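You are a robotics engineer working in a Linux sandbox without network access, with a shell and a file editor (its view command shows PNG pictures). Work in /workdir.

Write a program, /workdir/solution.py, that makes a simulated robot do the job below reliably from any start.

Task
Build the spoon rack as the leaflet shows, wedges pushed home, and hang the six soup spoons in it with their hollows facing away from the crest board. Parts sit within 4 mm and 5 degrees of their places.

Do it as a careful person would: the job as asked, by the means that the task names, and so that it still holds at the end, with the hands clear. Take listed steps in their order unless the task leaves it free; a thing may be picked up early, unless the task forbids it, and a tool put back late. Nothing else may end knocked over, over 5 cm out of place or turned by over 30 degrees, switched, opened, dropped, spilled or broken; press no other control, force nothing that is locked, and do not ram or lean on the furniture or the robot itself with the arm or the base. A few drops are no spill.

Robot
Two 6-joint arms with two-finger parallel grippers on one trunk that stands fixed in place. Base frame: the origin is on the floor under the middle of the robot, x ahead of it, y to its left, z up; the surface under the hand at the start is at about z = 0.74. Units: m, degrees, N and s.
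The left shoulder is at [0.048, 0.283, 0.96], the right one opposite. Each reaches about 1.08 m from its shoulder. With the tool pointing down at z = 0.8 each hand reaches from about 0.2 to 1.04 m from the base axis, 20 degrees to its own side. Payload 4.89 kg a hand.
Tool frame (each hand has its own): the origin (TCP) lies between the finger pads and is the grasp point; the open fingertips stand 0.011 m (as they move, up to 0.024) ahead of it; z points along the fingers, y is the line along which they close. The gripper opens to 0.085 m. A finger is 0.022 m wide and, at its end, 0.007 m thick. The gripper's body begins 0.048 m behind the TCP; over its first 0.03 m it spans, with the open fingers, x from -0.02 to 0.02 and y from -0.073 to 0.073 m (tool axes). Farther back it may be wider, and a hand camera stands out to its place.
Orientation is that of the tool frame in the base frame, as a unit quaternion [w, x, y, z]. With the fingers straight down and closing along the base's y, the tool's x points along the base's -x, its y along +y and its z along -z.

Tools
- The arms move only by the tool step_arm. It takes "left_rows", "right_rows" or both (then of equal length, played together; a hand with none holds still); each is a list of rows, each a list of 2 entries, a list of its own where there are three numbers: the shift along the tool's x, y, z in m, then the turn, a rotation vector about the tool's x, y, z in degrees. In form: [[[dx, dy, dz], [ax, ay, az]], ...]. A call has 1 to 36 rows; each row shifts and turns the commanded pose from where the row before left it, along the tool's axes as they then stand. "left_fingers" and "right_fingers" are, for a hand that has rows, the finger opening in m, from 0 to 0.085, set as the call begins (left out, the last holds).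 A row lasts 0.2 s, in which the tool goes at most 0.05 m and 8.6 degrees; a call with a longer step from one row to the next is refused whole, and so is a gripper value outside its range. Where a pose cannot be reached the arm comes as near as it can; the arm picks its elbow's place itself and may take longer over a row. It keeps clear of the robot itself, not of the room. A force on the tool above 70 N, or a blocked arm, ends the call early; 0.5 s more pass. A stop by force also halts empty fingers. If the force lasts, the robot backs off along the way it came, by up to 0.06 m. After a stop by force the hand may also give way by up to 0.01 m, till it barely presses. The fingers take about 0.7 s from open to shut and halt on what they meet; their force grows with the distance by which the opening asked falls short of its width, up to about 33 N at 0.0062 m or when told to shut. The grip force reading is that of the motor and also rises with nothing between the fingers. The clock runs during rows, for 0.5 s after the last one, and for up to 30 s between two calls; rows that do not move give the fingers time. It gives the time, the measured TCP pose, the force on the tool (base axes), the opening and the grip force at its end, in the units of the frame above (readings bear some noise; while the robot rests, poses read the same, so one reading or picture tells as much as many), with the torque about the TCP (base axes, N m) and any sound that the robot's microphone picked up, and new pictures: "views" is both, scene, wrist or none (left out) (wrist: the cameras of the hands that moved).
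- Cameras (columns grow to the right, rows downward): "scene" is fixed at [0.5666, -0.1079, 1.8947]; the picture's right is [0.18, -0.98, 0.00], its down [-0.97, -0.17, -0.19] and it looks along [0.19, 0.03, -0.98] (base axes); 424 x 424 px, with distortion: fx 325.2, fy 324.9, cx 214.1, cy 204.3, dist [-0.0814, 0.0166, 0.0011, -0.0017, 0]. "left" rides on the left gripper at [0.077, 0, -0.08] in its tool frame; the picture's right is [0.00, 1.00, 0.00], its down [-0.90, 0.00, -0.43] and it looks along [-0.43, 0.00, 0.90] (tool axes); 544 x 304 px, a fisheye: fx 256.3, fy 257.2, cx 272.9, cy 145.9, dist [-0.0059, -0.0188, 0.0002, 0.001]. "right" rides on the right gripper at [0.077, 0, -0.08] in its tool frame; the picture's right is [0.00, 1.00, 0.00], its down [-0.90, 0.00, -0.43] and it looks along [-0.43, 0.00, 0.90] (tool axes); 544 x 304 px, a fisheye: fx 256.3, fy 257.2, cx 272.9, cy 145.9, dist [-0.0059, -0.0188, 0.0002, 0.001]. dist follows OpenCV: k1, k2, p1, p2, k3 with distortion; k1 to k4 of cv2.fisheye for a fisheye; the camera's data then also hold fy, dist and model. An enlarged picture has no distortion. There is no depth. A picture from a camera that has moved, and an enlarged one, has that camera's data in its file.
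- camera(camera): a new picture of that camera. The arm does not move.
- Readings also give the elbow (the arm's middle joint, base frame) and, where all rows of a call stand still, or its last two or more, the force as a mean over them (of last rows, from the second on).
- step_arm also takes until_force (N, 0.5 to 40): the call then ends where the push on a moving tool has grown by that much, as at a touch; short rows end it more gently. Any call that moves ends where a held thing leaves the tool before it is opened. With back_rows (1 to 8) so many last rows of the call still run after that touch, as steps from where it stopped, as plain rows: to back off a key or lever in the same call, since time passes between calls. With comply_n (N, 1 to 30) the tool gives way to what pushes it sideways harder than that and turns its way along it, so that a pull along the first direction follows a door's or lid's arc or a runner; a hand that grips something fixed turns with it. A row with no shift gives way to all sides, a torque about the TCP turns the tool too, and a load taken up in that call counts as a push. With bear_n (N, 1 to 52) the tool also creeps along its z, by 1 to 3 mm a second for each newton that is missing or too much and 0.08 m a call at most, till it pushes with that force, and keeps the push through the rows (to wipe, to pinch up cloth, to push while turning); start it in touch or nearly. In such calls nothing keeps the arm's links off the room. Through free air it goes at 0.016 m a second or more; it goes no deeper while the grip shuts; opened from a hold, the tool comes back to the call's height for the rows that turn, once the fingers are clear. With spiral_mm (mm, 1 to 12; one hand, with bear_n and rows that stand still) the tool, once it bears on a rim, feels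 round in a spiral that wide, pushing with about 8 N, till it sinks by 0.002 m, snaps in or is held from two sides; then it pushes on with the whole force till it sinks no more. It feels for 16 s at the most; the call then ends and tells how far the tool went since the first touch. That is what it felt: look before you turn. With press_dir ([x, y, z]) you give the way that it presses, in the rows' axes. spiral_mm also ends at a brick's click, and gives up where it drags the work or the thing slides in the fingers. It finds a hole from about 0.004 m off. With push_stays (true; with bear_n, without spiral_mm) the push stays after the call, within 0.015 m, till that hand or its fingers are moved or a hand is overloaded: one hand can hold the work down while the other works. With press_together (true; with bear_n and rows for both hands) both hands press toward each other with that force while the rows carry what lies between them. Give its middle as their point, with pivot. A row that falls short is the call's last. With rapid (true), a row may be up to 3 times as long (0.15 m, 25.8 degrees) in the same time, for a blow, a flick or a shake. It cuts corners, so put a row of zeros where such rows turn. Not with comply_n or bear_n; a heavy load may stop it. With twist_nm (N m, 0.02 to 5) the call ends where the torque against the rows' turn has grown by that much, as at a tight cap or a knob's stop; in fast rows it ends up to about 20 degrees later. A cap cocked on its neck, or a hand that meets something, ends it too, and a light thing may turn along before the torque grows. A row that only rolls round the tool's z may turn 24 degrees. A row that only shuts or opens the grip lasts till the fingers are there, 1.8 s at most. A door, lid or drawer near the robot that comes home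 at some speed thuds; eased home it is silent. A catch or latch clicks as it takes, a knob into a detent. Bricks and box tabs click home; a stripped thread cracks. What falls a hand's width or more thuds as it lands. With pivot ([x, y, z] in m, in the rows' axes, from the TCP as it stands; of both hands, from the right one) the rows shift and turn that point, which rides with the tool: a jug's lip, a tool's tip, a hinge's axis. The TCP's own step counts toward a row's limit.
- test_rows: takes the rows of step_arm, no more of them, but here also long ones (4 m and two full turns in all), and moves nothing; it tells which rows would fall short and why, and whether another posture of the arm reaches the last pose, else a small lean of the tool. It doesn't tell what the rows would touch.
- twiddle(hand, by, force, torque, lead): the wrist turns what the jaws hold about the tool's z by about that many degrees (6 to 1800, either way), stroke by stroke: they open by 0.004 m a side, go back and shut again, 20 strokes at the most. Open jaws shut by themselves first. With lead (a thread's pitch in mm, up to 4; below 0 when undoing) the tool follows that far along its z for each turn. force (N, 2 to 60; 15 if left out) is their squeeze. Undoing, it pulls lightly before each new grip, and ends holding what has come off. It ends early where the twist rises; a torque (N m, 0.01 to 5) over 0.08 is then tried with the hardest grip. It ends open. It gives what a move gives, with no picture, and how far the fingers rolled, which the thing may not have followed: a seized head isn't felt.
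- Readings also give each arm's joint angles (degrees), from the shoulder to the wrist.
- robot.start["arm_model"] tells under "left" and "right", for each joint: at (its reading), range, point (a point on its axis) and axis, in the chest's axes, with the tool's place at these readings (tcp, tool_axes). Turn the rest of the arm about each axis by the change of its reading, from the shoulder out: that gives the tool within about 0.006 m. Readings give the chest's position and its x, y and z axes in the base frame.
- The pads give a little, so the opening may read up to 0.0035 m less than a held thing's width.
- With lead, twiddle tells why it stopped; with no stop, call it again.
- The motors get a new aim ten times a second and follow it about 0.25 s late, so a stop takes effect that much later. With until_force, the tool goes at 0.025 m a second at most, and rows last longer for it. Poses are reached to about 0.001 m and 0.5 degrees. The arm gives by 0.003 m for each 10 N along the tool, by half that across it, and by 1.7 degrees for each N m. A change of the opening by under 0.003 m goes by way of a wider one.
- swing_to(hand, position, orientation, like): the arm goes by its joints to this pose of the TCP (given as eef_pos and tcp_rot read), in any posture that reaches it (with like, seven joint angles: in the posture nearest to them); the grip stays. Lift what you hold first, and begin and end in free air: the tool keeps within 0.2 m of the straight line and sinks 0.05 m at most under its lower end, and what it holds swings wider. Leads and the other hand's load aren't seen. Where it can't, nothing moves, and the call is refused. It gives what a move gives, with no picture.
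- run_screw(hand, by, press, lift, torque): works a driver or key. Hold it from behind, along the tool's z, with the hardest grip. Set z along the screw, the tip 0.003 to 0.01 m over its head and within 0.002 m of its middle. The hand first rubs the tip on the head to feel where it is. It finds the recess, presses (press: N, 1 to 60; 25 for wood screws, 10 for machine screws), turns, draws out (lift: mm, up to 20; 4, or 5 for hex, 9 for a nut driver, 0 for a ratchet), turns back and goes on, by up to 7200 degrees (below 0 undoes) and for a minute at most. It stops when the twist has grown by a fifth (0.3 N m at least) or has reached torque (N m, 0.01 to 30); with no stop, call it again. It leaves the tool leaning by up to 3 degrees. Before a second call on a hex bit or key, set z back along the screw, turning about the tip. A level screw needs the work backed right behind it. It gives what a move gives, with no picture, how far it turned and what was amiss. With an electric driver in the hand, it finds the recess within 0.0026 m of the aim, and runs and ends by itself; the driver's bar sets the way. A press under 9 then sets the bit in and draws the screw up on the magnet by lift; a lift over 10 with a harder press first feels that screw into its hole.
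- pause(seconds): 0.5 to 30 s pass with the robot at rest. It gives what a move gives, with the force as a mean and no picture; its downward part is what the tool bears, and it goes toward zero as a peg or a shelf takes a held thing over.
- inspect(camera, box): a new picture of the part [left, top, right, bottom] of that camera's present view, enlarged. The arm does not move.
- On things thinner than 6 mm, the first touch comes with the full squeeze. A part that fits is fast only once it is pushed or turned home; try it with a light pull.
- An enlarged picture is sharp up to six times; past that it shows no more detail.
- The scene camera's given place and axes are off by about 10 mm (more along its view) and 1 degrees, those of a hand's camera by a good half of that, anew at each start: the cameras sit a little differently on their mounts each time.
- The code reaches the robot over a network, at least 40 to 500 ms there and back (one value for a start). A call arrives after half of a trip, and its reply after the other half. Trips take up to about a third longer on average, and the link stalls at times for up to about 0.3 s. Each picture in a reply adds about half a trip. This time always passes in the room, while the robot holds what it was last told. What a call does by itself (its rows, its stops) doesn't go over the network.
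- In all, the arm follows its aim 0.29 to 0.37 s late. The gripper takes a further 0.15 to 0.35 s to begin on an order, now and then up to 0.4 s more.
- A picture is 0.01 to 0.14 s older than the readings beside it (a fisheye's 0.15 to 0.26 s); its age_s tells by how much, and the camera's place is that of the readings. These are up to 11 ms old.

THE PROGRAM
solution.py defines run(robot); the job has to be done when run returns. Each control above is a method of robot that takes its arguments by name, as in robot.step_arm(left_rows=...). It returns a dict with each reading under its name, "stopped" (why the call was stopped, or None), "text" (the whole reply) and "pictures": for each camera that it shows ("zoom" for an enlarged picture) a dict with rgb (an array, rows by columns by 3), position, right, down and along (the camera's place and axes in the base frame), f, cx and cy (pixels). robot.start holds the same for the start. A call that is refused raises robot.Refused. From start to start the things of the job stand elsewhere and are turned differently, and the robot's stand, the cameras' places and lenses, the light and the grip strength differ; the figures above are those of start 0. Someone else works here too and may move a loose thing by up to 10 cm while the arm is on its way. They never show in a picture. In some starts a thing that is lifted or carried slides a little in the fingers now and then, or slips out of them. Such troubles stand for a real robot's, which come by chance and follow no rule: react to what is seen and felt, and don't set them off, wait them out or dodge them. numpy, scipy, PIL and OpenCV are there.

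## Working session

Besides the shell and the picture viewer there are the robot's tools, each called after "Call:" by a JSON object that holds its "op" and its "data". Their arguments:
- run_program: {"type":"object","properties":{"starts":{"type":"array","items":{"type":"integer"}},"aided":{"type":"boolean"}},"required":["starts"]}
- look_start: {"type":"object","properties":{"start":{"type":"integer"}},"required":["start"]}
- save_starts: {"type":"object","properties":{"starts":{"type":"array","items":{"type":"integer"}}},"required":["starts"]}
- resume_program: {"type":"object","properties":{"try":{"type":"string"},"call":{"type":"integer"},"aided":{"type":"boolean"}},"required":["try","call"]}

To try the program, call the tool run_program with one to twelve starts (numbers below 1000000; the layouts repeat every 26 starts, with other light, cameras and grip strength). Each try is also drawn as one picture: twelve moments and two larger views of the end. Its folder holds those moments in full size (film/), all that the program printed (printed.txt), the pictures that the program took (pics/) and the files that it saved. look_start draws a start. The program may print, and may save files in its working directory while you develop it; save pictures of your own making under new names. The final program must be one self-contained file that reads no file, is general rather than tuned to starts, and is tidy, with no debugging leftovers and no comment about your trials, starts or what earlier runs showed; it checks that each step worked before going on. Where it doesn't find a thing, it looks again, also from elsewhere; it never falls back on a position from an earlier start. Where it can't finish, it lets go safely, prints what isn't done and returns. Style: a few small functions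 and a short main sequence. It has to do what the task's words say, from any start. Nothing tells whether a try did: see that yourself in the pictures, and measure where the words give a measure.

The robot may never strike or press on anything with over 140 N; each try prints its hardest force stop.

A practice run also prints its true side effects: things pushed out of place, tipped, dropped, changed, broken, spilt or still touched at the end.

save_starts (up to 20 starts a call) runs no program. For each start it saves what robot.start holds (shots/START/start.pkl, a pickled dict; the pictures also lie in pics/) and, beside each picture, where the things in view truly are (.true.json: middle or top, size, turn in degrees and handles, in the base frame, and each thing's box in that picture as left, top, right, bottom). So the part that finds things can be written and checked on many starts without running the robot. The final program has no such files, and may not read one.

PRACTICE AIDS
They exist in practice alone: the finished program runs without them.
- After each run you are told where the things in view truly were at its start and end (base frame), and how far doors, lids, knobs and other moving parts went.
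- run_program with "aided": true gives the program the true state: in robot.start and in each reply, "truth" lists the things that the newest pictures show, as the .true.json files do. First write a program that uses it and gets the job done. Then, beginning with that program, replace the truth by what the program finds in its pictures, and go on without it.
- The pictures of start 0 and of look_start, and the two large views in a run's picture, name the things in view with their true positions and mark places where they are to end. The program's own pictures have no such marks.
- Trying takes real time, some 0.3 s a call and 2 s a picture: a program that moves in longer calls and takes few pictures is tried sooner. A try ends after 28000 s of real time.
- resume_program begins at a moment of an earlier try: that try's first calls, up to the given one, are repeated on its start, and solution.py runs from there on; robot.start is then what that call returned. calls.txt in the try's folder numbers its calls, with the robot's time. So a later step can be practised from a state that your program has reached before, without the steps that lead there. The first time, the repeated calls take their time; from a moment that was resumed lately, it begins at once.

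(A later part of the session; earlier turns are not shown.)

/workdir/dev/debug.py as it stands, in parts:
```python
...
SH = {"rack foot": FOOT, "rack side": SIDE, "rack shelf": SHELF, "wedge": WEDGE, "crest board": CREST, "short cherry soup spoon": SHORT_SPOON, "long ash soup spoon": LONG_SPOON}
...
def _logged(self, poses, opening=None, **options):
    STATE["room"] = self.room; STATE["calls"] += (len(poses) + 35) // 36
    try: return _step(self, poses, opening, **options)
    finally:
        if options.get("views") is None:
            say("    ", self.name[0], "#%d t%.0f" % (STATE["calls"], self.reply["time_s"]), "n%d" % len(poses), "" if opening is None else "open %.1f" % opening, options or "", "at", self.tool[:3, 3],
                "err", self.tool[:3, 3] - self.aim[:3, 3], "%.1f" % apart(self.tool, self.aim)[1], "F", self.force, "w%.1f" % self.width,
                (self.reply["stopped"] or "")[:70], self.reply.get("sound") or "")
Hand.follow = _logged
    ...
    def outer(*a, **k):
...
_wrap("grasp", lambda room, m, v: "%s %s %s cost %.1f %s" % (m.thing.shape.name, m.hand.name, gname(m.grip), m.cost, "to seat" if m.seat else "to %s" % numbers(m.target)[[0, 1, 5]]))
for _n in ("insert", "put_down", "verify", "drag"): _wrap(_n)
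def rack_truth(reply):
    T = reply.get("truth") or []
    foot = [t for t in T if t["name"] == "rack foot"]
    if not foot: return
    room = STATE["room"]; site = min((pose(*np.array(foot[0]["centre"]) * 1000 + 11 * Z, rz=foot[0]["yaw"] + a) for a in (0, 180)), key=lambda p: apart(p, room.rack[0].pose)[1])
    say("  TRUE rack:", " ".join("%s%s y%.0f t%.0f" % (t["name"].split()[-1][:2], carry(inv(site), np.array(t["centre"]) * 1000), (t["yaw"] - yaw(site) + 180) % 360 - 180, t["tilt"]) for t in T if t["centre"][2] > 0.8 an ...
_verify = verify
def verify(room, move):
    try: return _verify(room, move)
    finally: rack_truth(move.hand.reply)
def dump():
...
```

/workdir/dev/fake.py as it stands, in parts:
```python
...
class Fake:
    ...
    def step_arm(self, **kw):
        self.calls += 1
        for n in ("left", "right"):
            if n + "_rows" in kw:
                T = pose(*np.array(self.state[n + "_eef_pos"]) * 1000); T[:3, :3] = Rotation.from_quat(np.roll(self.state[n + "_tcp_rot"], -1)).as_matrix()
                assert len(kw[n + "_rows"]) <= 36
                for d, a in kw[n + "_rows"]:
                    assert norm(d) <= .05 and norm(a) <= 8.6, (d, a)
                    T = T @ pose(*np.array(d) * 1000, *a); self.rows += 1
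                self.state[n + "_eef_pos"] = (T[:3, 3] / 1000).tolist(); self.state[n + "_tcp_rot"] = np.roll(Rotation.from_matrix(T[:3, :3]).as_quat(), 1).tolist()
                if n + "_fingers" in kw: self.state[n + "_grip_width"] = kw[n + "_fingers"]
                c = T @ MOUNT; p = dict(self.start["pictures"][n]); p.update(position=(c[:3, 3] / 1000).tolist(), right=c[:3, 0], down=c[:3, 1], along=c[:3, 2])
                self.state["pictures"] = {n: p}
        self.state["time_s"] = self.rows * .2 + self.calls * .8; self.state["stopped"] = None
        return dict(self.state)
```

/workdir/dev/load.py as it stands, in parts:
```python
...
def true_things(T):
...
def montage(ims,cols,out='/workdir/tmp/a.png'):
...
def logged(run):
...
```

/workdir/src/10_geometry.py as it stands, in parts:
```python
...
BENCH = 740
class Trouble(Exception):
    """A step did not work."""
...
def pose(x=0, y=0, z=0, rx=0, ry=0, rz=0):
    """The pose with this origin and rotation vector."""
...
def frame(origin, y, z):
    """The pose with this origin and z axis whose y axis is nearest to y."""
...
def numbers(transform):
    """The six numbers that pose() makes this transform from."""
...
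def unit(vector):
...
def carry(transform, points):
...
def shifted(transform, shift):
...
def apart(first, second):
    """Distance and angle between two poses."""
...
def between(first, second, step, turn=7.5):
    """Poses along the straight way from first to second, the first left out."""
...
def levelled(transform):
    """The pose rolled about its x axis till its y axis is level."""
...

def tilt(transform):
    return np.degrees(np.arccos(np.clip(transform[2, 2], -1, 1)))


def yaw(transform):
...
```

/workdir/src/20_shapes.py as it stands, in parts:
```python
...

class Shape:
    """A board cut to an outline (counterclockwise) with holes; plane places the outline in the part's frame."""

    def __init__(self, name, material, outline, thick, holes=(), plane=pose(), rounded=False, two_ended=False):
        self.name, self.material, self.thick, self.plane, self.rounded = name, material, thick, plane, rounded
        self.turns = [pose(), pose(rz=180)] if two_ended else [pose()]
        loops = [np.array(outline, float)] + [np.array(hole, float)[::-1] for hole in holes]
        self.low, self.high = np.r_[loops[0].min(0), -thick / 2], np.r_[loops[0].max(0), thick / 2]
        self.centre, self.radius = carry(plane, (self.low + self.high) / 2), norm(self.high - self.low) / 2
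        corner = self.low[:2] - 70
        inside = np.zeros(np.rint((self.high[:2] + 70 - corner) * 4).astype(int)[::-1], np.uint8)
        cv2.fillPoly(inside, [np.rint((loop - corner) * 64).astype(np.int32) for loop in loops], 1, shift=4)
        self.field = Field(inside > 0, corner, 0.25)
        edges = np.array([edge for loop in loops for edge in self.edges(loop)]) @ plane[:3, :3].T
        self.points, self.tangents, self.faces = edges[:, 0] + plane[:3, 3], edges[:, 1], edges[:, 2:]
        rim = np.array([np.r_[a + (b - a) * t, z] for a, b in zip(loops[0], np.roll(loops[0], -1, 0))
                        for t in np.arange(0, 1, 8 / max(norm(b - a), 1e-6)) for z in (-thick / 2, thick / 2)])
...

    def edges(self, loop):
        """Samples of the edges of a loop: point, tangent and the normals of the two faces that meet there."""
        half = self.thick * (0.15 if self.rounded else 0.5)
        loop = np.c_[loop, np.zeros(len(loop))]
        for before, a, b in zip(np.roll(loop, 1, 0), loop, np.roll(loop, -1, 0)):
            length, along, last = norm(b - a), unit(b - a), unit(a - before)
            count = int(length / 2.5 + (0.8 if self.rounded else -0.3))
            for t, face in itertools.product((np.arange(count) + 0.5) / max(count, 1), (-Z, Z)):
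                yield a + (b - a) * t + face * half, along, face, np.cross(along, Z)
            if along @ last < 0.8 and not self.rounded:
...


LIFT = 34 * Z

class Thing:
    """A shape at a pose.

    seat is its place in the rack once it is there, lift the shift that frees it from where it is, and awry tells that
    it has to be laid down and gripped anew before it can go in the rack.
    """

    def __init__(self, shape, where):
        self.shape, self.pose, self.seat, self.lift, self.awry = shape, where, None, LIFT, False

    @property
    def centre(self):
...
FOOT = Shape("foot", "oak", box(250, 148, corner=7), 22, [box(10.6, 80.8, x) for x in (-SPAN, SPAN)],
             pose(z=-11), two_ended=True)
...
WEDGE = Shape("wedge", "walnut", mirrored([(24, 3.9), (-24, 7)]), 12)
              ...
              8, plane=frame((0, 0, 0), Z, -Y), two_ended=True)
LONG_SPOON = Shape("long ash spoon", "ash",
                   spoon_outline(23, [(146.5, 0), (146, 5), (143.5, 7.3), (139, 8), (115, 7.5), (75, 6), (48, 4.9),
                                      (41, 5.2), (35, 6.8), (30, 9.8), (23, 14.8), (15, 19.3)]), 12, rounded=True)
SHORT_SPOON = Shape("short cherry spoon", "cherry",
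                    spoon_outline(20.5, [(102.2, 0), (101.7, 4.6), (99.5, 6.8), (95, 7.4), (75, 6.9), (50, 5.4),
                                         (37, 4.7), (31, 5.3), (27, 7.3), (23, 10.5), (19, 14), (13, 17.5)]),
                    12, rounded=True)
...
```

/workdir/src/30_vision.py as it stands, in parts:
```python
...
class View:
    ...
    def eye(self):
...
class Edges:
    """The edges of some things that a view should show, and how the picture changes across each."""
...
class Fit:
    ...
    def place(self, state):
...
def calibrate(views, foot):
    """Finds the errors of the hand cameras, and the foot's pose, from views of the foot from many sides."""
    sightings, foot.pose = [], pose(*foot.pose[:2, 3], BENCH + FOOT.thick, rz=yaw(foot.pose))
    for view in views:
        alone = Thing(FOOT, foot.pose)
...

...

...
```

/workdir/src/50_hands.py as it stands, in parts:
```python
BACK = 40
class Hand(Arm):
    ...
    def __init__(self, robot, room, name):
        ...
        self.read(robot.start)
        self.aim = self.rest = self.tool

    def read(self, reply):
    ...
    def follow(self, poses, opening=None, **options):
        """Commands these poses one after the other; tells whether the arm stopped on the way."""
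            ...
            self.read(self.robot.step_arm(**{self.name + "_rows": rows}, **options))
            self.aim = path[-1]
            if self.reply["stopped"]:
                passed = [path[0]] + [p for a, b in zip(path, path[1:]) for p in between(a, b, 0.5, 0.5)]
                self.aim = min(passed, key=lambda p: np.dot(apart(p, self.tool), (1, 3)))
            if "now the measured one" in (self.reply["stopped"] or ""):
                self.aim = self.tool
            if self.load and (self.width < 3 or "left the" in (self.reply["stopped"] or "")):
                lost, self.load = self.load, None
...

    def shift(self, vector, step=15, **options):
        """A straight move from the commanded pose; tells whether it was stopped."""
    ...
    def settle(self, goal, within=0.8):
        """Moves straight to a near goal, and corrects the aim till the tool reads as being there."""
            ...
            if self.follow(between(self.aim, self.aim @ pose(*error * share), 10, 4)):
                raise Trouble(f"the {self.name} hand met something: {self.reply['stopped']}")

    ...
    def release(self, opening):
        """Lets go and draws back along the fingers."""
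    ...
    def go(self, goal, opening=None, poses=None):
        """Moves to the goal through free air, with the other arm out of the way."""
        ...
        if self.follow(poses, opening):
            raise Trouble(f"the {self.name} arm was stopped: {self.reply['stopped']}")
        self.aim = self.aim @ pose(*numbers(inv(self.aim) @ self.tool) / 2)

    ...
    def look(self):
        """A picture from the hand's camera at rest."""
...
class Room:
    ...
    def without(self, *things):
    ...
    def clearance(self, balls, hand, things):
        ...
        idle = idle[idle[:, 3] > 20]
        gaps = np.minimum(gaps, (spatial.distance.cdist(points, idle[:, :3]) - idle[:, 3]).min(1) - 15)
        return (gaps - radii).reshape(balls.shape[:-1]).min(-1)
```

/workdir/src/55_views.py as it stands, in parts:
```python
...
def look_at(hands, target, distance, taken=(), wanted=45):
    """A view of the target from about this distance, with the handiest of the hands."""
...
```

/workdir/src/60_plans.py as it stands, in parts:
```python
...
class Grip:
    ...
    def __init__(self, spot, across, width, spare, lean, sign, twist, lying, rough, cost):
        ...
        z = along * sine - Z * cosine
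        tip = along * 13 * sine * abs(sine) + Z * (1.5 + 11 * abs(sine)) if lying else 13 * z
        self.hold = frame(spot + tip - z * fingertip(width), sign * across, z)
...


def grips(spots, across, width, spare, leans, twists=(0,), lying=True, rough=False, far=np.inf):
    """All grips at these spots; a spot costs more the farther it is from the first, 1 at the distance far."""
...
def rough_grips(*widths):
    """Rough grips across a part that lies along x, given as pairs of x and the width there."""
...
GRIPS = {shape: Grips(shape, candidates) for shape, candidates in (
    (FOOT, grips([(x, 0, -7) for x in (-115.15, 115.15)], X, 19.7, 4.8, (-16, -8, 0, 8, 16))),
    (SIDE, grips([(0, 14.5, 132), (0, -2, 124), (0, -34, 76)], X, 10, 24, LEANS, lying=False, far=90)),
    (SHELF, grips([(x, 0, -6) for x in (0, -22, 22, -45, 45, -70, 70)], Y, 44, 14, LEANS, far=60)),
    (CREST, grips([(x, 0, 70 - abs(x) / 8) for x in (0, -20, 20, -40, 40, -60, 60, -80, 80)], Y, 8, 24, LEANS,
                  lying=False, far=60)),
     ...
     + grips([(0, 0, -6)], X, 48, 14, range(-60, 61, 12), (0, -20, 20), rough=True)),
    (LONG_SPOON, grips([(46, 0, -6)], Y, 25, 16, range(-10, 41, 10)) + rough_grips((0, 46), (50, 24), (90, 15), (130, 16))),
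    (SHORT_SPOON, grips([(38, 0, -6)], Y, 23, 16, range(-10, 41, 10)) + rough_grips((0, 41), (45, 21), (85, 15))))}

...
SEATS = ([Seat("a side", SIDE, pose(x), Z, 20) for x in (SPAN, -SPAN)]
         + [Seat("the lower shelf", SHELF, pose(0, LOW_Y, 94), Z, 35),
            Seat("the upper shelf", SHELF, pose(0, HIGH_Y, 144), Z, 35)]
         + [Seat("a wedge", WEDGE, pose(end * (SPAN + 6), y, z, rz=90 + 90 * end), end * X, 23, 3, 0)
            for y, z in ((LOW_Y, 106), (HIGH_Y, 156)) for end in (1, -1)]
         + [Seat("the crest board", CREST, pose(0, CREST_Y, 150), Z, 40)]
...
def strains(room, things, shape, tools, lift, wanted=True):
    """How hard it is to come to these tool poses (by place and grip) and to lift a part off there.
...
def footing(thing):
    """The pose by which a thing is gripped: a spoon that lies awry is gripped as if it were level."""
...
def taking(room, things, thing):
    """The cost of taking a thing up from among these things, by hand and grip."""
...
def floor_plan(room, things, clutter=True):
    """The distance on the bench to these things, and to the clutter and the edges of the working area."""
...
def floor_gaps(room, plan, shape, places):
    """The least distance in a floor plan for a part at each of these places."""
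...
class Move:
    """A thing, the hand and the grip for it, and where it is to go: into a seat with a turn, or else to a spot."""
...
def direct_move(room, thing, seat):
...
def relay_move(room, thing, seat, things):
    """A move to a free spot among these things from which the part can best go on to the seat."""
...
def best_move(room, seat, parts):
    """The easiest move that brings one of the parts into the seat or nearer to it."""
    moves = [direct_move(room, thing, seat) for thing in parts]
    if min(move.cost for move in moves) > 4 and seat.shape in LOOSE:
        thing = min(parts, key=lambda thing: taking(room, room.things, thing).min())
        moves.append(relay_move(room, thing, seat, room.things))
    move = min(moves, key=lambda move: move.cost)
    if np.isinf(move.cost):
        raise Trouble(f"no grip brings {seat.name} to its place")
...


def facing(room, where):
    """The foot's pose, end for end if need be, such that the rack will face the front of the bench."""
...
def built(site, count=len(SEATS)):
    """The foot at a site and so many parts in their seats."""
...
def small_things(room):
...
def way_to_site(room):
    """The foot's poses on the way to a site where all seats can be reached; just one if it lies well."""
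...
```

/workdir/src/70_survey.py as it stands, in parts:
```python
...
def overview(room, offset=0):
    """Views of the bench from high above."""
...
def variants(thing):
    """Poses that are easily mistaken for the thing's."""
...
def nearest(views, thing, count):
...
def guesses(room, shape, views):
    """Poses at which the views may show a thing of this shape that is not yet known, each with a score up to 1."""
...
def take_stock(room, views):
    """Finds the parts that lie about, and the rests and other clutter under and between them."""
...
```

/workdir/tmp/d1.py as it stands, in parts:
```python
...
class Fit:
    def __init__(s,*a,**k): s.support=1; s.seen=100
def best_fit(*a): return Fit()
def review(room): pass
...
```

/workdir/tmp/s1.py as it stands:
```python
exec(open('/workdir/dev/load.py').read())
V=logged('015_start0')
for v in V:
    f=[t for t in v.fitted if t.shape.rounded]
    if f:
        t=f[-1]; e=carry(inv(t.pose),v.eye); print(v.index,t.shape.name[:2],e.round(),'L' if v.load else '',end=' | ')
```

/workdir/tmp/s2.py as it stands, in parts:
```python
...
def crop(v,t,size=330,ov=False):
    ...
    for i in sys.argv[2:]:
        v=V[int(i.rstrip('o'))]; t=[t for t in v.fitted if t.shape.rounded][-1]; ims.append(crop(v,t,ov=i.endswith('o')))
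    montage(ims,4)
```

View /workdir/tmp/a.png

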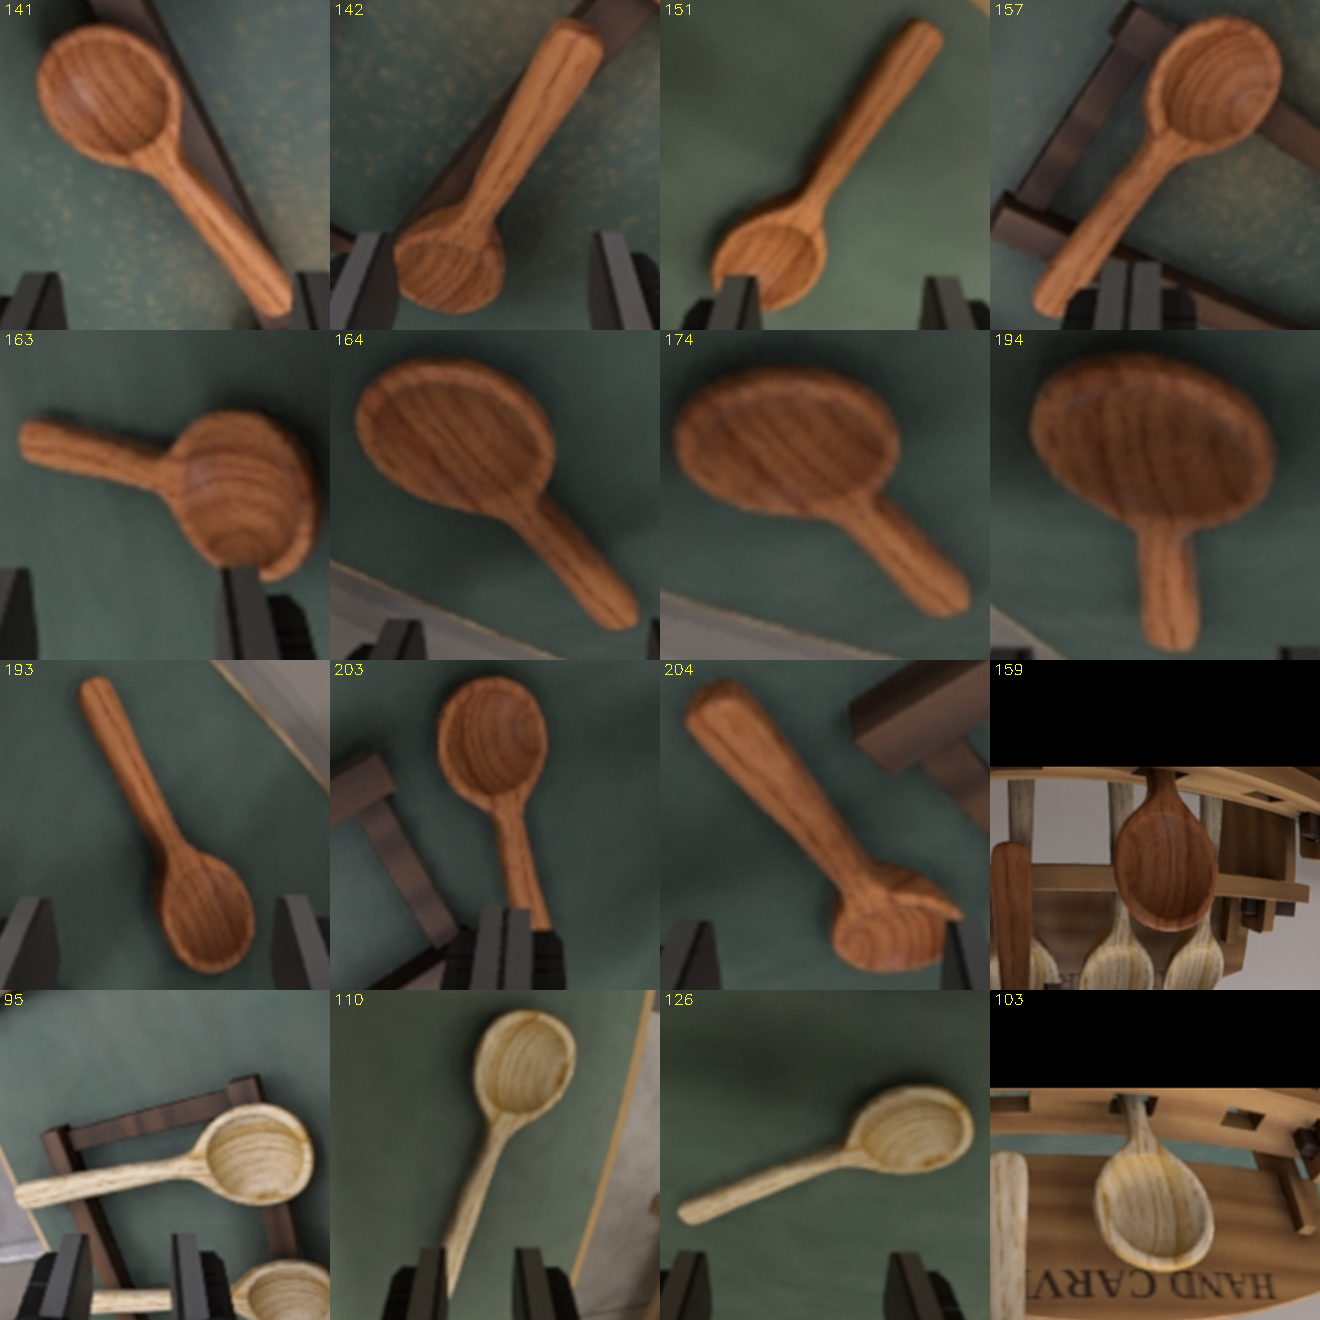

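```bash
cd /workdir
python - <<'E'
import re
p='/workdir/src/20_shapes.py'; s=open(p).read()
s=s.replace('''    """A board cut to an outline (counterclockwise) with holes; plane places the outline in the part's frame."""

    def __init__(self, name, material, outline, thick, holes=(), plane=pose(), rounded=False, two_ended=False):
        self.name, self.material, self.thick, self.plane, self.rounded = name, material, thick, plane, rounded
''','''    """A board cut to an outline (counterclockwise) with holes; plane places the outline in the part's frame.

    A spoon has a bowl of some radius, and a rounded section.
    """

    def __init__(self, name, material, outline, thick, holes=(), plane=pose(), bowl=0, two_ended=False):
        self.name, self.material, self.thick, self.plane, self.bowl = name, material, thick, plane, bowl
''')
a=s.index('    def edges(self, loop):'); b=s.index('LIFT = 34')
s=s[:a]+'''    def section(self, x):
        """The corners of the section at the outline, from the top down: how far in each lies, and how high."""
        if not self.bowl:
            return np.array([(0, self.thick / 2), (0, -self.thick / 2)])
        share = np.clip((x / self.bowl - NECK[0]) / (NECK[1] - NECK[0]), 0, 1)
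        return (1 - share) * BOWL_SECTION + share * HANDLE_SECTION

    def edges(self, loop):
        """Samples of the edges of a loop: point, tangent and the normals of the two faces that meet there."""
        loop = np.c_[loop, np.zeros(len(loop))]
        for before, a, b in zip(np.roll(loop, 1, 0), loop, np.roll(loop, -1, 0)):
            along, last, count = unit(b - a), unit(a - before), int(norm(b - a) / 2.5 + (0.8 if self.bowl else -0.3))
            out = np.cross(along, Z)
            for point in a + np.outer(np.arange(count) + 0.5, b - a) / max(count, 1):
                corners = point + self.section(point[0]) @ [-out, Z]
                faces = [Z, *unit(np.cross(np.diff(corners, axis=0), along)), -Z]
                yield from zip(corners, itertools.repeat(along), faces, faces[1:])
            if along @ last < 0.8 and not self.bowl:
                for t in np.linspace(-0.3, 0.3, max(3, int(self.thick / 8))):
                    yield a + Z * self.thick * t, Z, np.cross(last, Z), out


'''+s[b:]
s=s.replace('class Shape:','''NECK = [0.8, 1.7]
BOWL_SECTION = np.array([(1, 6), (0, 4.5), (2.5, -1), (9, -6)])
HANDLE_SECTION = np.array([(2.2, 3), (0, 0.8), (0, -3.8), (2.2, -6)])


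class Shape:''')
s=s.replace('12, rounded=True)\nSHORT','12, bowl=23)\nSHORT').replace('12, rounded=True)','12, bowl=20.5)')
open(p,'w').write(s)
E
sed -i 's/shape\.rounded/shape.bowl/g' src/*.py tmp/s2.py tmp/s1.py
cat > tmp/s3.py <<'E'
exec(open('/workdir/dev/load.py').read())
V=logged('015_start0')
def inst():
    out=[]
    for v in V:
        f=[t for t in v.fitted if t.shape.bowl]
        if len(f)==3 and not v.load:
            t=f[-1]; T=[q for q in true_things(v.truth) if q.shape is t.shape]; q=min(T,key=lambda q:norm(q.centre-t.centre))
            vs=[V[v.index-1],v]+([V[v.index+1]] if len([w for w in V[v.index+1].fitted if w.shape.bowl])==2 else [])
            out.append((q,vs,t))
    return out
I=inst()
if __name__=='__main__':
  for q,vs,t in I:
    th=Thing(q.shape,q.pose if q.tilt==0 else t.pose); f=Fit([th],vs,(2,2,.3,.01,.01,1) if q.tilt==0 else (4,4,6,10,5,3))
    g=Thing(q.shape,th.pose); f2=Fit([g],vs[:2],(4,4,6,10,5,3))
    print([v.index for v in vs],q.shape.name[:2],q.tilt,q.centre[2].round(),'%.2f'%f.support,f.state.round(1),'| free %.2f'%f2.support,f2.state.round(1))
E
export OMP_NUM_THREADS=1 OPENBLAS_NUM_THREADS=1; python tmp/s3.py
```

```text
[94, 95, 96] lo 0 760.0 0.69 [-0.7  0.4  0.1  0.   0.  -0.1] | free 0.71 [ 0.4  0.4 -1.1  4.3  0.1 -0.2]
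[100, 101, 102] lo 3 750.0 0.68 [-1.6  0.9 -2.1 23.5 -3.8 -0.7] | free 0.72 [ 0.  -0.1 -0.2 -0.6 -0.  -0. ]
[104, 105] lo 85 906.0 0.49 [-0.3  0.2 -3.8 -2.1  1.1  0.2] | free 0.51 [ 0.1  0.1 -0.1 -0.1  0.1  0. ]
[106, 107, 108] lo 0 760.0 0.70 [-0.7  0.3 -0.   0.   0.  -0.1] | free 0.79 [-0.2  0.3 -1.6  6.4  0.3 -0.3]
[109, 110, 111] lo 0 746.0 0.50 [-0.1  0.  -0.1 -0.   0.  -0.5] | free 0.55 [-0.   0.4 -0.9 -1.   1.1  0. ]
[112, 113, 114] lo 0 746.0 0.57 [ 0.3 -0.2  0.1  0.   0.  -0.1] | free 0.57 [-0.1  0.1  0.   0.2  0.8 -0.1]
[115, 116, 117] lo 0 746.0 0.53 [-0.3  0.   0.   0.   0.  -0. ] | free 0.59 [ 0.1 -0.   0.2  3.3  0.5 -0.2]
[125, 126] lo 0 746.0 0.59 [-0.8  0.4 -0.3 -0.   0.  -0.5] | free 0.57 [ 0.   0.1 -0.  -1.6  0.   0. ]
[134, 135, 136] lo 0 746.0 0.54 [-1.  -0.3 -0.  -0.  -0.  -0.4] | free 0.54 [-0.2  0.4 -0.1 -1.7  0.2  0. ]
[140, 141, 142] sh 0 760.0 0.69 [-0.3  0.1  0.4  0.   0.   0.3] | free 0.76 [ 0.1  0.2  0.4  1.4  0.1 -0.2]
[150, 151, 152] sh 0 746.0 0.54 [ 0.  -1.  -0.2  0.   0.  -0. ] | free 0.57 [-0.1  0.7  0.5  1.7 -0.4  0.6]
[156, 157, 158] sh 0 760.0 0.70 [-0.2 -0.4  0.5  0.   0.   0.1] | free 0.73 [ 0.5 -0.   0.5  1.   0.1  0. ]
[162, 163] sh 0 746.0 0.63 [-0.3 -0.1  0.2  0.   0.   0.5] | free 0.65 [-0.5 -0.2  1.3 -3.4  0.7  0.3]
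[172, 173, 174] sh 0 746.0 0.68 [-0.2  0.2  0.5 -0.   0.   0.6] | free 0.72 [-0.1  0.1  0.5  1.2  0.3 -0.1]
[182, 183, 184] sh 0 746.0 0.66 [-0.1  0.1  0.4  0.   0.   0.4] | free 0.72 [-0.1  0.1  0.4  1.1  0.3 -0.1]
[192, 193, 194] sh 0 746.0 0.66 [-0.6  0.4  0.5  0.   0.  -0.1] | free 0.65 [ 0.  -0.   0.2  1.8  0.5 -0.2]
[202, 203, 204] sh 0 746.0 0.66 [-0.3 -0.3  0.6 -0.   0.  -0.3] | free 0.67 [ 0.2 -0.   0.6 -0.3  0.3  0. ]
```

```bash
cd /workdir; cat > tmp/s4.py <<'E'
__name__='x'
exec(open('/workdir/tmp/s3.py').read()); sys.argv=['','015_start0']; exec(open('/workdir/tmp/s2.py').read().split('\n',2)[2])
ims=[]
for k in (3,4,7,12):
    q,vs,t=I[k]; th=Thing(q.shape,q.pose); Fit([th],vs,(2,2,.3,.01,.01,1))
    ims+=[crop(v,th,440,True) for v in vs[:2]]
montage(ims[:6]+ims[7:]+[crop(I[1][1][0],I[1][2],440,True),crop(I[1][1][1],I[1][2],440,True)],3)
E
python tmp/s4.py
```

```text
(no output)
```

View /workdir/tmp/a.png

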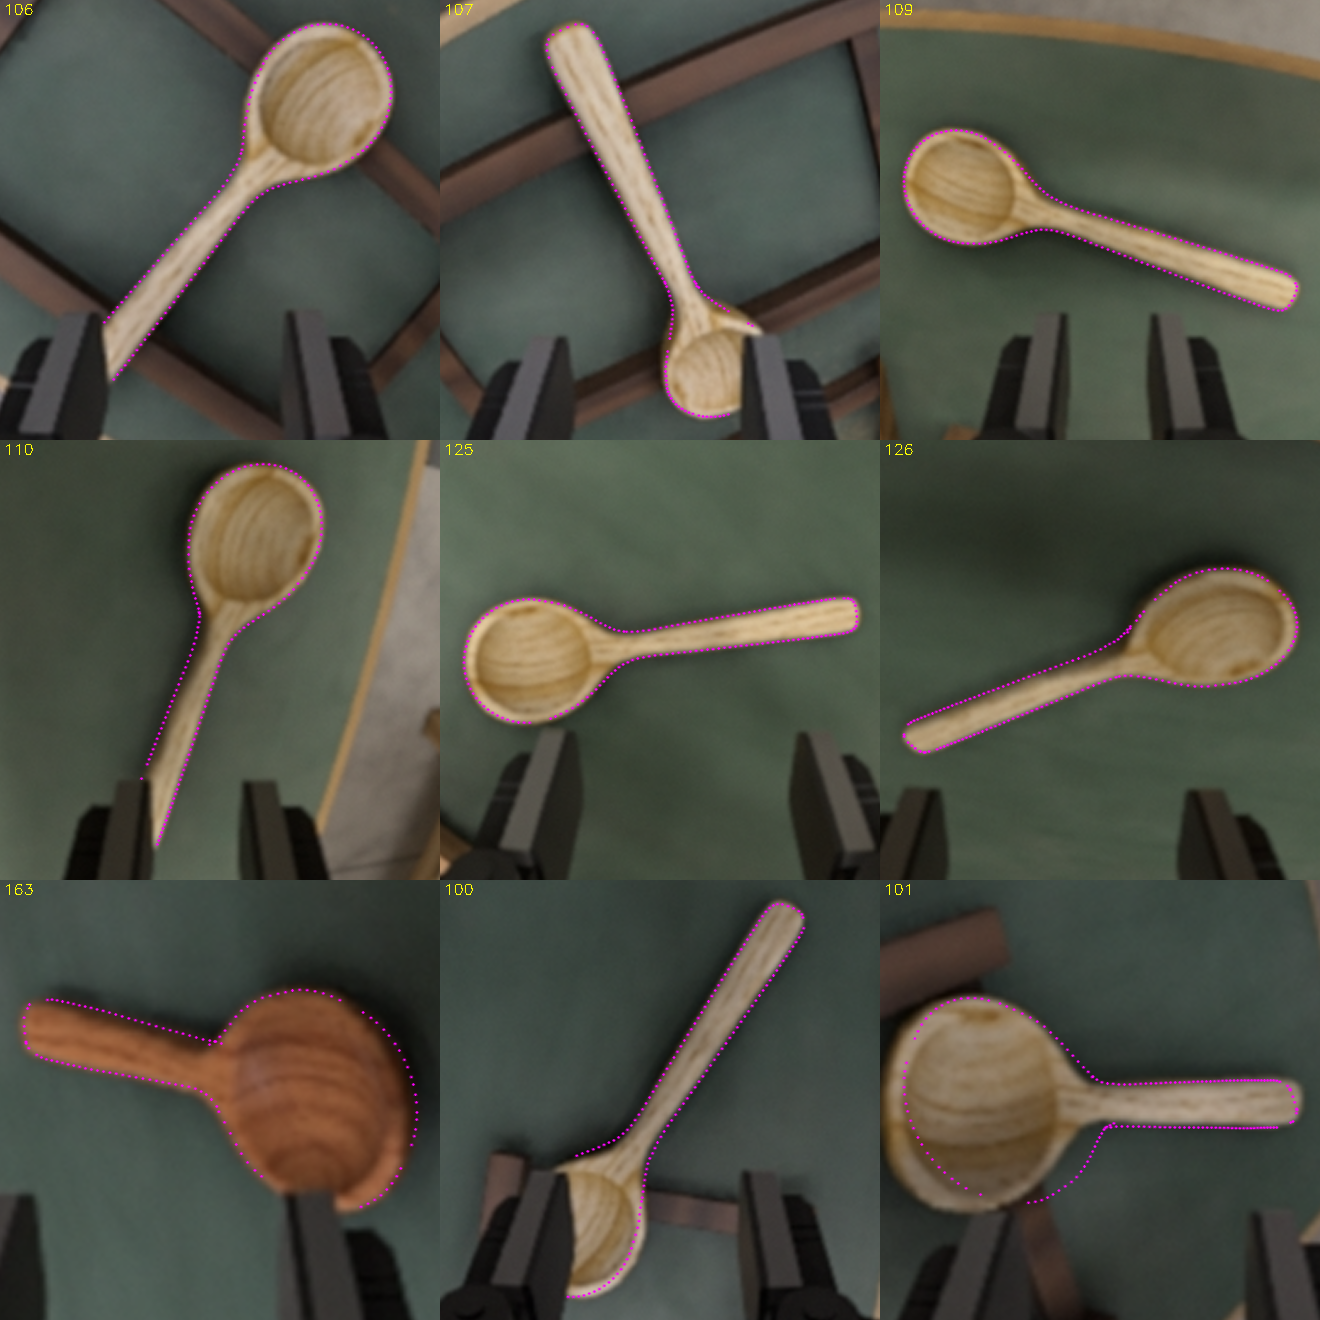

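```bash
cd /workdir; cat > tmp/s5.py <<'E'
__name__='x'
exec(open('/workdir/tmp/s3.py').read())
src=open('/workdir/src/20_shapes.py').read(); src=src[src.index('LONG_SPOON = '):src.index('STAND = ')]
J=[]
for q,vs,t in I:
    if q.tilt==0:
        th=Thing(q.shape,q.pose); Fit([th],vs,(2,2,.01,.01,.01,1)); J.append((q.shape is LONG_SPOON,th.pose,vs))
def make(p):
    global BOWL_SECTION,HANDLE_SECTION,NECK
    BOWL_SECTION=np.array([(p[0],6),(0,p[1]),(p[2],-1),(p[3],-6)]); HANDLE_SECTION=np.array([(p[4],p[5]),(0,p[6]),(p[7],p[8]),(p[9],-6)]); NECK=[p[10]/10,p[11]/10]
    g=dict(globals()); exec(src,g); return g['LONG_SPOON'],g['SHORT_SPOON']
def score(p):
    L,S=make(p); tot=n=0
    for lo,P,vs in J:
        for v in vs:
            e=Edges(v,[Thing(L if lo else S,P)],[],3); o,m=e.nearest(); tot+=(e.weights*m/(1+(o/0.8)**2)).sum(); n+=e.weights.sum()
    return tot/n
p=np.array([1,4.5,2.5,9,2.2,3,.8,0,-3.8,2.2,8,17.]); b=score(p); print(b)
for step in (1.5,.8,.4):
    for i in range(len(p)):
        for d in (step,-step):
            while True:
                q=p.copy(); q[i]+=d
                if q[1]>5.8 or q[6]>q[5]-.3 or q[8]>q[6]-.5 or q[8]<-5.5 or q[7]<0 or q[9]<q[7]+.3 or q[0]<.2 or q[4]<.3 or q[9]>4.5: break
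                s=score(q)
                if s>b+2e-4: p,b=q,s
                else: break
    print(b,p)
E
export OMP_NUM_THREADS=1 OPENBLAS_NUM_THREADS=1; time python tmp/s5.py
```

```text
0.5055473459983295
0.5099783863224389 [ 1.   4.5  4.  10.5  2.2  3.   0.8  0.  -3.8  2.2  6.5 17. ]
0.517257639803074 [ 1.   5.3  4.  10.5  2.2  3.   0.8  0.  -3.8  2.2  4.9 16.2]
0.5251228476939611 [ 1.   5.3  4.  10.5  1.8  3.   0.8  0.4 -4.2  2.2  4.9 15.8]
real	0m33.815s
user	0m34.150s
sys	0m2.460s
```

```bash
cd /workdir; python - <<'E'
def sub(p,*pairs):
    p='/workdir/src/'+p; s=open(p).read()
    for a,b in zip(pairs[::2],pairs[1::2]):
        assert s.count(a)==1,(p,a,s.count(a)); s=s.replace(a,b)
    open(p,'w').write(s)
open('/workdir/dev/sub.py','w').write('''def sub(p,*pairs):
    p='/workdir/src/'+p; s=open(p).read()
    for a,b in zip(pairs[::2],pairs[1::2]):
        assert s.count(a)==1,(p,a,s.count(a)); s=s.replace(a,b)
    open(p,'w').write(s)
''')
sub('20_shapes.py','''NECK = [0.8, 1.7]
BOWL_SECTION = np.array([(1, 6), (0, 4.5), (2.5, -1), (9, -6)])
HANDLE_SECTION = np.array([(2.2, 3), (0, 0.8), (0, -3.8), (2.2, -6)])
''','''BOWL_SECTION = np.array([(1, 6), (0, 5), (4, -1), (10.5, -6)])
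HANDLE_SECTION = np.array([(2, 3), (0, 0.8), (0.4, -4), (2.2, -6)])
''','np.clip((x / self.bowl - NECK[0]) / (NECK[1] - NECK[0]), 0, 1)','np.interp(x / self.bowl, (0.5, 1.6), (0, 1))')
sub('10_geometry.py','''def tilt(''','''def flat(transform, height):
    """The pose laid level at this height over the bench."""
    return pose(*transform[:2, 3], BENCH + height, rz=yaw(transform))


def tilt(''')
sub('30_vision.py','pose(*foot.pose[:2, 3], BENCH + FOOT.thick, rz=yaw(foot.pose))','flat(foot.pose, FOOT.thick)')
sub('50_hands.py','''            self.aim = path[-1]
            if self.reply["stopped"]:
                passed''','''            self.aim = path[-1]
            self.halt = self.reply["stopped"] or ("out of reach" if "out of reach" in self.reply["text"] else "")
            if self.halt:
                passed''',
'''            if "now the measured one" in (self.reply["stopped"] or ""):''','''            if "now the measured one" in self.halt or "out of reach" in self.halt:''',
'''"left the" in (self.reply["stopped"] or ""))''','''"left the" in self.halt)''',
'''            if self.reply["stopped"]:
                return True''','''            if self.halt:
                return True''',
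'''met something: {self.reply['stopped']}''','met something: {self.halt}','''stopped: {self.reply['stopped']}''','stopped: {self.halt}',
'self.aim = self.rest = self.tool','self.aim, self.rest, self.halt = self.tool, self.tool, ""',
'.min(1) - 15)','.min(1) - 45)')
sub('60_plans.py','Z * (1.5 + 11 * abs(sine))','Z * (1 + 11 * abs(sine))',
'''(LONG_SPOON, grips([(46, 0, -6)], Y, 25, 16, range(-10, 41, 10)) + rough_grips((0, 46), (50, 24), (90, 15), (130, 16))),
    (SHORT_SPOON, grips([(38, 0, -6)], Y, 23, 16, range(-10, 41, 10)) + rough_grips((0, 41), (45, 21), (85, 15))))}''',
'''(LONG_SPOON, grips([(46, 0, -6)], Y, 25, 16, range(-10, 41, 10)) + rough_grips((44, 25), (90, 15), (130, 16))),
    (SHORT_SPOON, grips([(38, 0, -6)], Y, 23, 16, range(-10, 41, 10)) + rough_grips((34, 24), (60, 17), (88, 15))))}''',
'''    moves = [direct_move(room, thing, seat) for thing in parts]
    if min(move.cost for move in moves) > 4 and seat.shape in LOOSE:
        thing = min(parts, key=lambda thing: taking(room, room.things, thing).min())
        moves.append(relay_move(room, thing, seat, room.things))
    move = min(moves, key=lambda move: move.cost)
''','''    later = room.things + [Thing(seat.shape, room.rack[0].pose @ seat.pose)]
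    now = {thing: min(taking(room, room.things, thing).min(), 20) for thing in parts}
    urgency = {thing: min(taking(room, later, thing).min(), 20) - now[thing] for thing in parts}
    moves = [direct_move(room, thing, seat) for thing in parts]
    if min(move.cost for move in moves) > 4 and seat.shape in LOOSE:
        thing = min(parts, key=now.get)
        moves.append(relay_move(room, thing, seat, room.things))
        moves[-1].cost += 3 * thing.relays
    move = min(moves, key=lambda move: move.cost - urgency[move.thing])
''')
sub('20_shapes.py','''    seat is its place in the rack once it is there, lift the shift that frees it from where it is, and awry tells that
    it has to be laid down and gripped anew before it can go in the rack.''','''    seat is its place in the rack once it is there, and lift the shift that frees it from where it is. awry tells that
    it has to be laid down and gripped anew before it can go in the rack, relays how often that was done.''',
'''        self.shape, self.pose, self.seat, self.lift, self.awry = shape, where, None, LIFT, False''',
'''        self.shape, self.pose, self.seat, self.lift, self.awry, self.relays = shape, where, None, LIFT, False, 0''')
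E
cat > src/80_tasks.py <<'E'
# ---------------------------------------------------------------- handling a part

PECKS = [(0, 0), (2, 0), (-2, 0), (0, 1.5), (0, -1.5), (4, 0), (-4, 0), (6, 0), (-6, 0)]


def fit_loose(room, thing, views, starts, spread):
    """Fits a loose part; one that seems to lie on the bare bench is laid quite flat on it."""
    fit = best_fit(room, [thing], views, starts, spread)
    if tilt(thing.pose) < 8 and thing.centre[2] < BENCH + thing.shape.thick / 2 + 2.5:
        fit = best_fit(room, [thing], views, [flat(thing.pose, thing.shape.thick / 2)], np.array(LEVEL) / 4)
    thing.awry = thing.shape.bowl > 0 and apart(thing.pose, levelled(thing.pose))[1] > 12
    return fit


def locate(room, thing, hand):
    """Looks at a thing from two sides and corrects its pose; returns the views."""
    views, known = [], thing.pose
    for _ in range(2):
        views.append(look_at([hand], thing.centre, 130 + thing.shape.radius, views))
    if thing in room.stock or thing in room.rack:
        group = room.stock if thing in room.stock else room.rack
        fit = Fit(group, views, LEVEL, room.things)
        if thing is not room.rack[0]:
            Fit([thing], views, (0.5, 0.5, 0.3, 0.3, 0.3, 0.3), room.things)
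    else:
        fit = fit_loose(room, thing, views, variants(thing), GUESSES[thing.shape][1])
    if fit.support < (0.42 if thing.shape.bowl else 0.5):
        thing.pose = known
        raise Trouble(f"the {thing.shape.name} is not where it was")
    return views


def grasp(room, move, views):
    """Shuts the fingers on a thing, after a last look from close by."""
    hand, thing, grip = move.hand, move.thing, move.grip
    hand.go(footing(thing) @ grip.pose @ pose(z=-BACK), grip.opening)
    view = hand.look()
    last = Fit([Thing(thing.shape, thing.pose)], [view], (1, 1, 1, 0.7, 0.7, 0.7), room.without(thing))
    if last.seen > 10 and last.support < 0.3:
        raise Trouble(f"the {thing.shape.name} has been moved")
    if thing in room.rack:
        Fit([thing], views + [view], np.array(LEVEL) / 6, room.things)
    elif thing not in room.stock:
        fit_loose(room, thing, views + [view], [thing.pose], [1.5] * 6)
    goal = footing(thing) @ grip.pose
    hand.settle(goal @ pose(z=-14), 0.5 if thing.shape is FOOT else 1)
    if not hand.shift(goal[:3, 2] * 14, 3, until_force=5):
        hand.settle(goal, 1)
    miss = numbers(inv(goal) @ hand.tool)
    if miss[2] > -3.5:
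        hand.grip(0)
    if miss[2] <= -3.5 or not -5 < hand.width - grip.width < (9 if grip.rough else 4):
        hand.release(grip.opening)
        raise Trouble(f"the fingers did not get hold of the {thing.shape.name}")
    hand.load, hand.grasp, hand.hold = thing, grip, inv(grip.hold @ pose(miss[0], 0, miss[2], ry=miss[4]))


def take(room, plan, move):
    """Takes a thing up as planned; plan gives the move anew once the thing has been looked at."""
    if move.hand.load is not move.thing:
        views = locate(room, move.thing, move.hand)
        move = plan(move.thing)
        grasp(room, move, views)
        move.hand.shift(move.thing.lift, 6)
        room.stock = [thing for thing in room.stock if thing is not move.thing]
        move.thing.lift, move.thing.awry = LIFT, move.thing.awry or move.grip.rough
    return move


def put_down(move):
    """Lays the load on the bench at the move's spot."""
    hand, thing = move.hand, move.thing
    goal = move.target @ inv(hand.hold)
    hand.go(shifted(goal, LIFT))
    hand.shift(-12 * Z)
    hand.shift(Z * (goal[2, 3] - hand.tool[2, 3] - 2), 2, until_force=3)
    hand.release(move.grip.width + 22)
    thing.pose, thing.awry, thing.relays = move.target, False, thing.relays + 1


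def check_hold(room, hand, view):
    """Corrects the load's pose in the hand from a view of it."""
    thing = hand.load
    fit = Fit([thing], [view], (2, 0.4, 2, 1.5, 2.5, 1.5), room.things, hand.tool)
    if thing.shape in LOOSE and fit.support > 0.5:
        hand.hold = inv(hand.tool) @ thing.pose
    thing.pose = hand.tool @ hand.hold


def check_rack(room, views, spread):
    """Corrects the rack's pose from views of it."""
    boards = [thing for thing in room.rack if thing.shape.radius > 100]
    fit = Fit(boards, views, np.array(LEVEL) * spread / LEVEL[0], room.things)
    if fit.seen > 30 and fit.support < 0.33:
        fit.place(np.zeros(6))
        raise Trouble("the rack is not where it was")
    for thing in room.rack:
        thing.pose = thing.pose if thing in boards else fit.motion @ thing.pose


def seated_tool(room, move, hold, shift):
    """The tool's pose with the move's part, so held, at this shift from its seat."""
    return room.rack[0].pose @ pose(*shift) @ move.seat.pose @ move.target @ inv(hold)


def insert(room, move):
    """Brings the load into its seat, feeling for the opening if it does not go in at once, and lets go."""
    hand, thing, seat = move.hand, move.thing, move.seat
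    hand.go(seated_tool(room, move, hand.hold, seat.stage))
    view = hand.look()
    check_hold(room, hand, view)
    check_rack(room, [view], 1.5)
    goal, axes, level = seated_tool(room, move, hand.hold, 0 * Z), room.rack[0].pose[:3, :3], seat.shape is WEDGE
    out, across = axes @ seat.out, goal[:3, 1]
    for slide, side in PECKS:
        offset = out * (seat.depth + 5) + (3 * Z if level else np.cross(across, out) * slide) + across * side
        hand.settle(shifted(goal, offset))
        if level:
            hand.shift(-6 * Z, 0.5, until_force=1.5)
        hand.shift(-out * (seat.depth + 5 + seat.beyond), 2, until_force=seat.force)
        if (hand.tool - goal)[:3, 3] @ out < 8:
            break
    else:
        hand.settle(shifted(goal, axes @ seat.stage), 3)
        thing.awry = seat.shape in LOOSE
        raise Trouble(f"{seat.name} did not go in")
    hand.load, thing.pose, thing.seat = None, room.rack[0].pose @ seat.pose @ move.target, seat
    room.rack.append(thing)
    if level:
        hand.grip(move.grip.width + 10)
        drive_home(room, move)
    else:
        hand.release(move.grip.width + 10)


def drive_home(room, move):
    """Pushes on a wedge's head with the shut fingers till it is tight."""
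    hand, out = move.hand, room.rack[0].pose[:3, :3] @ move.seat.out
    hand.settle(seated_tool(room, move, inv(move.grip.hold), 27 * move.seat.out + 1.5 * Z), 1)
    hand.grip(0)
    hand.shift(-28 * out, 1, until_force=4)
    hand.shift(12 * out, 4)
    hand.shift(-BACK * hand.aim[:3, 2], 10)
    move.thing.pose = move.thing.pose @ pose(x=7)


def verify(room, move):
    hand, thing = move.hand, move.thing
    if thing.shape.bowl:
        thing.pose = thing.pose @ pose(x=11 if thing.shape is LONG_SPOON else 19)
    views = [hand.look()]
    views.append(look_at([hand], thing.centre, 230, views))
    check_rack(room, views, 3)
    spread = (3, 3, 4, 5, 3, 3) if thing.shape.bowl else (4, 1, 1, 1, 1, 2) if thing.shape is WEDGE else (2, 2, 2, 1, 1, 1)
    Fit([Thing(thing.shape, thing.pose)], views, spread, room.without(thing), room.rack[0].pose @ pose(*carry(inv(room.rack[0].pose), thing.centre)))


def fill(room, seat):
    """Brings a part into a seat, by way of free spots on the bench if need be."""
    if any(thing.seat is seat for thing in room.rack):
        return
    for _ in range(4):
        parts = [hand.load for hand in room.hands if hand.load]
        parts = parts or [thing for thing in room.things if thing.shape is seat.shape and not thing.seat]
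        if not parts:
            raise Trouble(f"{seat.name} was not found")
        move = take(room, lambda thing: best_move(room, seat, [thing]), best_move(room, seat, parts))
        if move.seat:
            insert(room, move)
            return verify(room, move)
        put_down(move)
    raise Trouble(f"{seat.name} could not be brought within reach")


def move_aside(room, thing, things):
    """Lays a small part down at a spot that is free among these things, if it can be got there."""
    seat = next(seat for seat in SEATS if seat.shape is thing.shape)

    def plan(_):
        move = relay_move(room, thing, seat, things)
        if np.isinf(move.cost):
            raise Trouble(f"the {thing.shape.name} cannot be moved aside")
        return move

    move = relay_move(room, thing, seat, things)
    if np.isfinite(move.cost):
        put_down(take(room, plan, move))


def drag(room, way):
    """Drags the foot along as much of the way as one grip on the strip beside a slot allows."""
    foot, known = room.rack[0], GRIPS[FOOT]
    costs = np.maximum.accumulate(strains(room, room.without(foot), FOOT, way[:, None] @ known.poses, LIFT)) + known.costs
    count = np.isfinite(costs).any((1, 2)).sum()
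    if count < 2:
        raise Trouble("the foot cannot be dragged")
    move = Move(room, foot, costs[count - 1:count], way[count - 1:])
    grasp(room, move, locate(room, foot, move.hand))
    tools = [move.hand.aim, *way[1:count] @ inv(move.hand.hold) @ inv(move.hand.tool) @ move.hand.aim]
    move.hand.follow([tool for a, b in zip(tools, tools[1:]) for tool in between(a, b, 7, 2.5)])
    move.hand.release(move.grip.opening)
    locate(room, foot, move.hand)


def place_foot(room):
    """Gets the foot to where all seats can be reached, with no small part in its way or shut in by the rack."""
    for _ in range(4):
        room.rack[0].pose = facing(room, room.rack[0].pose)
        way = way_to_site(room)
        things = built(facing(room, way[-1])) + [Thing(FOOT, where) for where in way] + room.without(room.rack[0])
        swept = floor_plan(room, things[len(SEATS) + 1:][:len(way)], False)
        for thing in sorted(small_things(room), key=lambda thing: all(hand.load is not thing for hand in room.hands)):
            blocking = len(way) > 1 and floor_gaps(room, swept, thing.shape, thing.pose) < 8
            shut_in = taking(room, things, thing).min() > 3 + taking(room, room.things, thing).min()
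            if blocking or shut_in or any(hand.load is thing for hand in room.hands):
                move_aside(room, thing, things)
        if len(way) == 1:
            break
        drag(room, way)
    room.rack[0].pose = facing(room, room.rack[0].pose)


def review(room):
    """Looks the whole bench over again and finds the rack, the stand and the loose parts anew."""
    views = overview(room)
    for group in (room.rack, room.stock):
        starts = [group[0].pose]
        if Fit(group, nearest(views, group[0], 4), LEVEL, room.things).support < 0.45:
            room.things = room.without(*group)
            starts += [where @ turn for _, where in guesses(room, group[0].shape, views)[:3] for turn in FOOT.turns]
            room.things += group
            best_fit(room, group, nearest(views, group[0], 4), starts, LEVEL)
    take_stock(room, views)


def persist(room, step, *arguments):
    """Does a step; after trouble, looks the bench over and tries again."""
    for attempt in range(5):
        try:
            if attempt:
                review(room)
            return step(room, *arguments)
        except Trouble as trouble:
            print("trouble:", trouble)
    raise Trouble("giving up")
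E
sed -i 's/self.state\["stopped"\] = None/self.state["stopped"] = None; self.state["text"] = ""/' dev/fake.py
python - <<'E'
p='/workdir/dev/debug.py'; s=open(p).read()
s=s.replace('(self.reply["stopped"] or "")[:70]','(self.reply["stopped"] or "")[:70], [l for l in self.reply["text"].split("\\n") if "out of reach" in l] or ""')
s=s.replace('("insert", "put_down", "verify", "drag")','("insert", "put_down", "verify", "drag", "drive_home")')
s=s.replace('''for t in T if t["centre"][2] > 0.8 and''','''for t in T if SH.get(t["name"]) is shape and t["centre"][2] > 0.8 and''').replace('def rack_truth(reply):','def rack_truth(reply, shape):').replace('rack_truth(move.hand.reply)','rack_truth(move.hand.reply, move.thing.shape)')
open(p,'w').write(s)
p='/workdir/tmp/d1.py'; s=open(p).read()
s=s.replace("s.support=1; s.seen=100","s.support=1; s.seen=100; s.motion=np.eye(4)").replace("def best_fit(*a): return Fit()","def best_fit(room,things,views,starts,spread):\n    if len(starts)==1: things[0].pose=starts[0]\n    return Fit()")
open(p,'w').write(s)
E
export OMP_NUM_THREADS=1 OPENBLAS_NUM_THREADS=1; (python tmp/d1.py q 0 5 > tmp/o1 2>&1 &) ; python tmp/d1.py q 6 1 2>&1 | tail; sleep 20; cat tmp/o1
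```

```text
6 sim880 cpu105 siL1 siL0 shR0 shL1 weL3> weR1 weL1 weL3> weR1 weL0 crL3 loR0 loR1 loR4> loR1 shR0 shR6> shL2 shR6> [no free way for the right arm]
1 sim781 cpu78 siL0 siL0 shL0 shL0 weL1 weL1 weL0 weL2 crL0 loL0 loL1 loL3> loL1 shL0 shL2 shL4> shL2
0 sim974 cpu129 foR0> siL0 siL0 shL0 shL0 weL3> weR1 weL2 weL3> weR1 weL3> weL0 crL1 loR0 loR1 loR1 shR3> shL0 shR6> shL2 shR6> shL2
```

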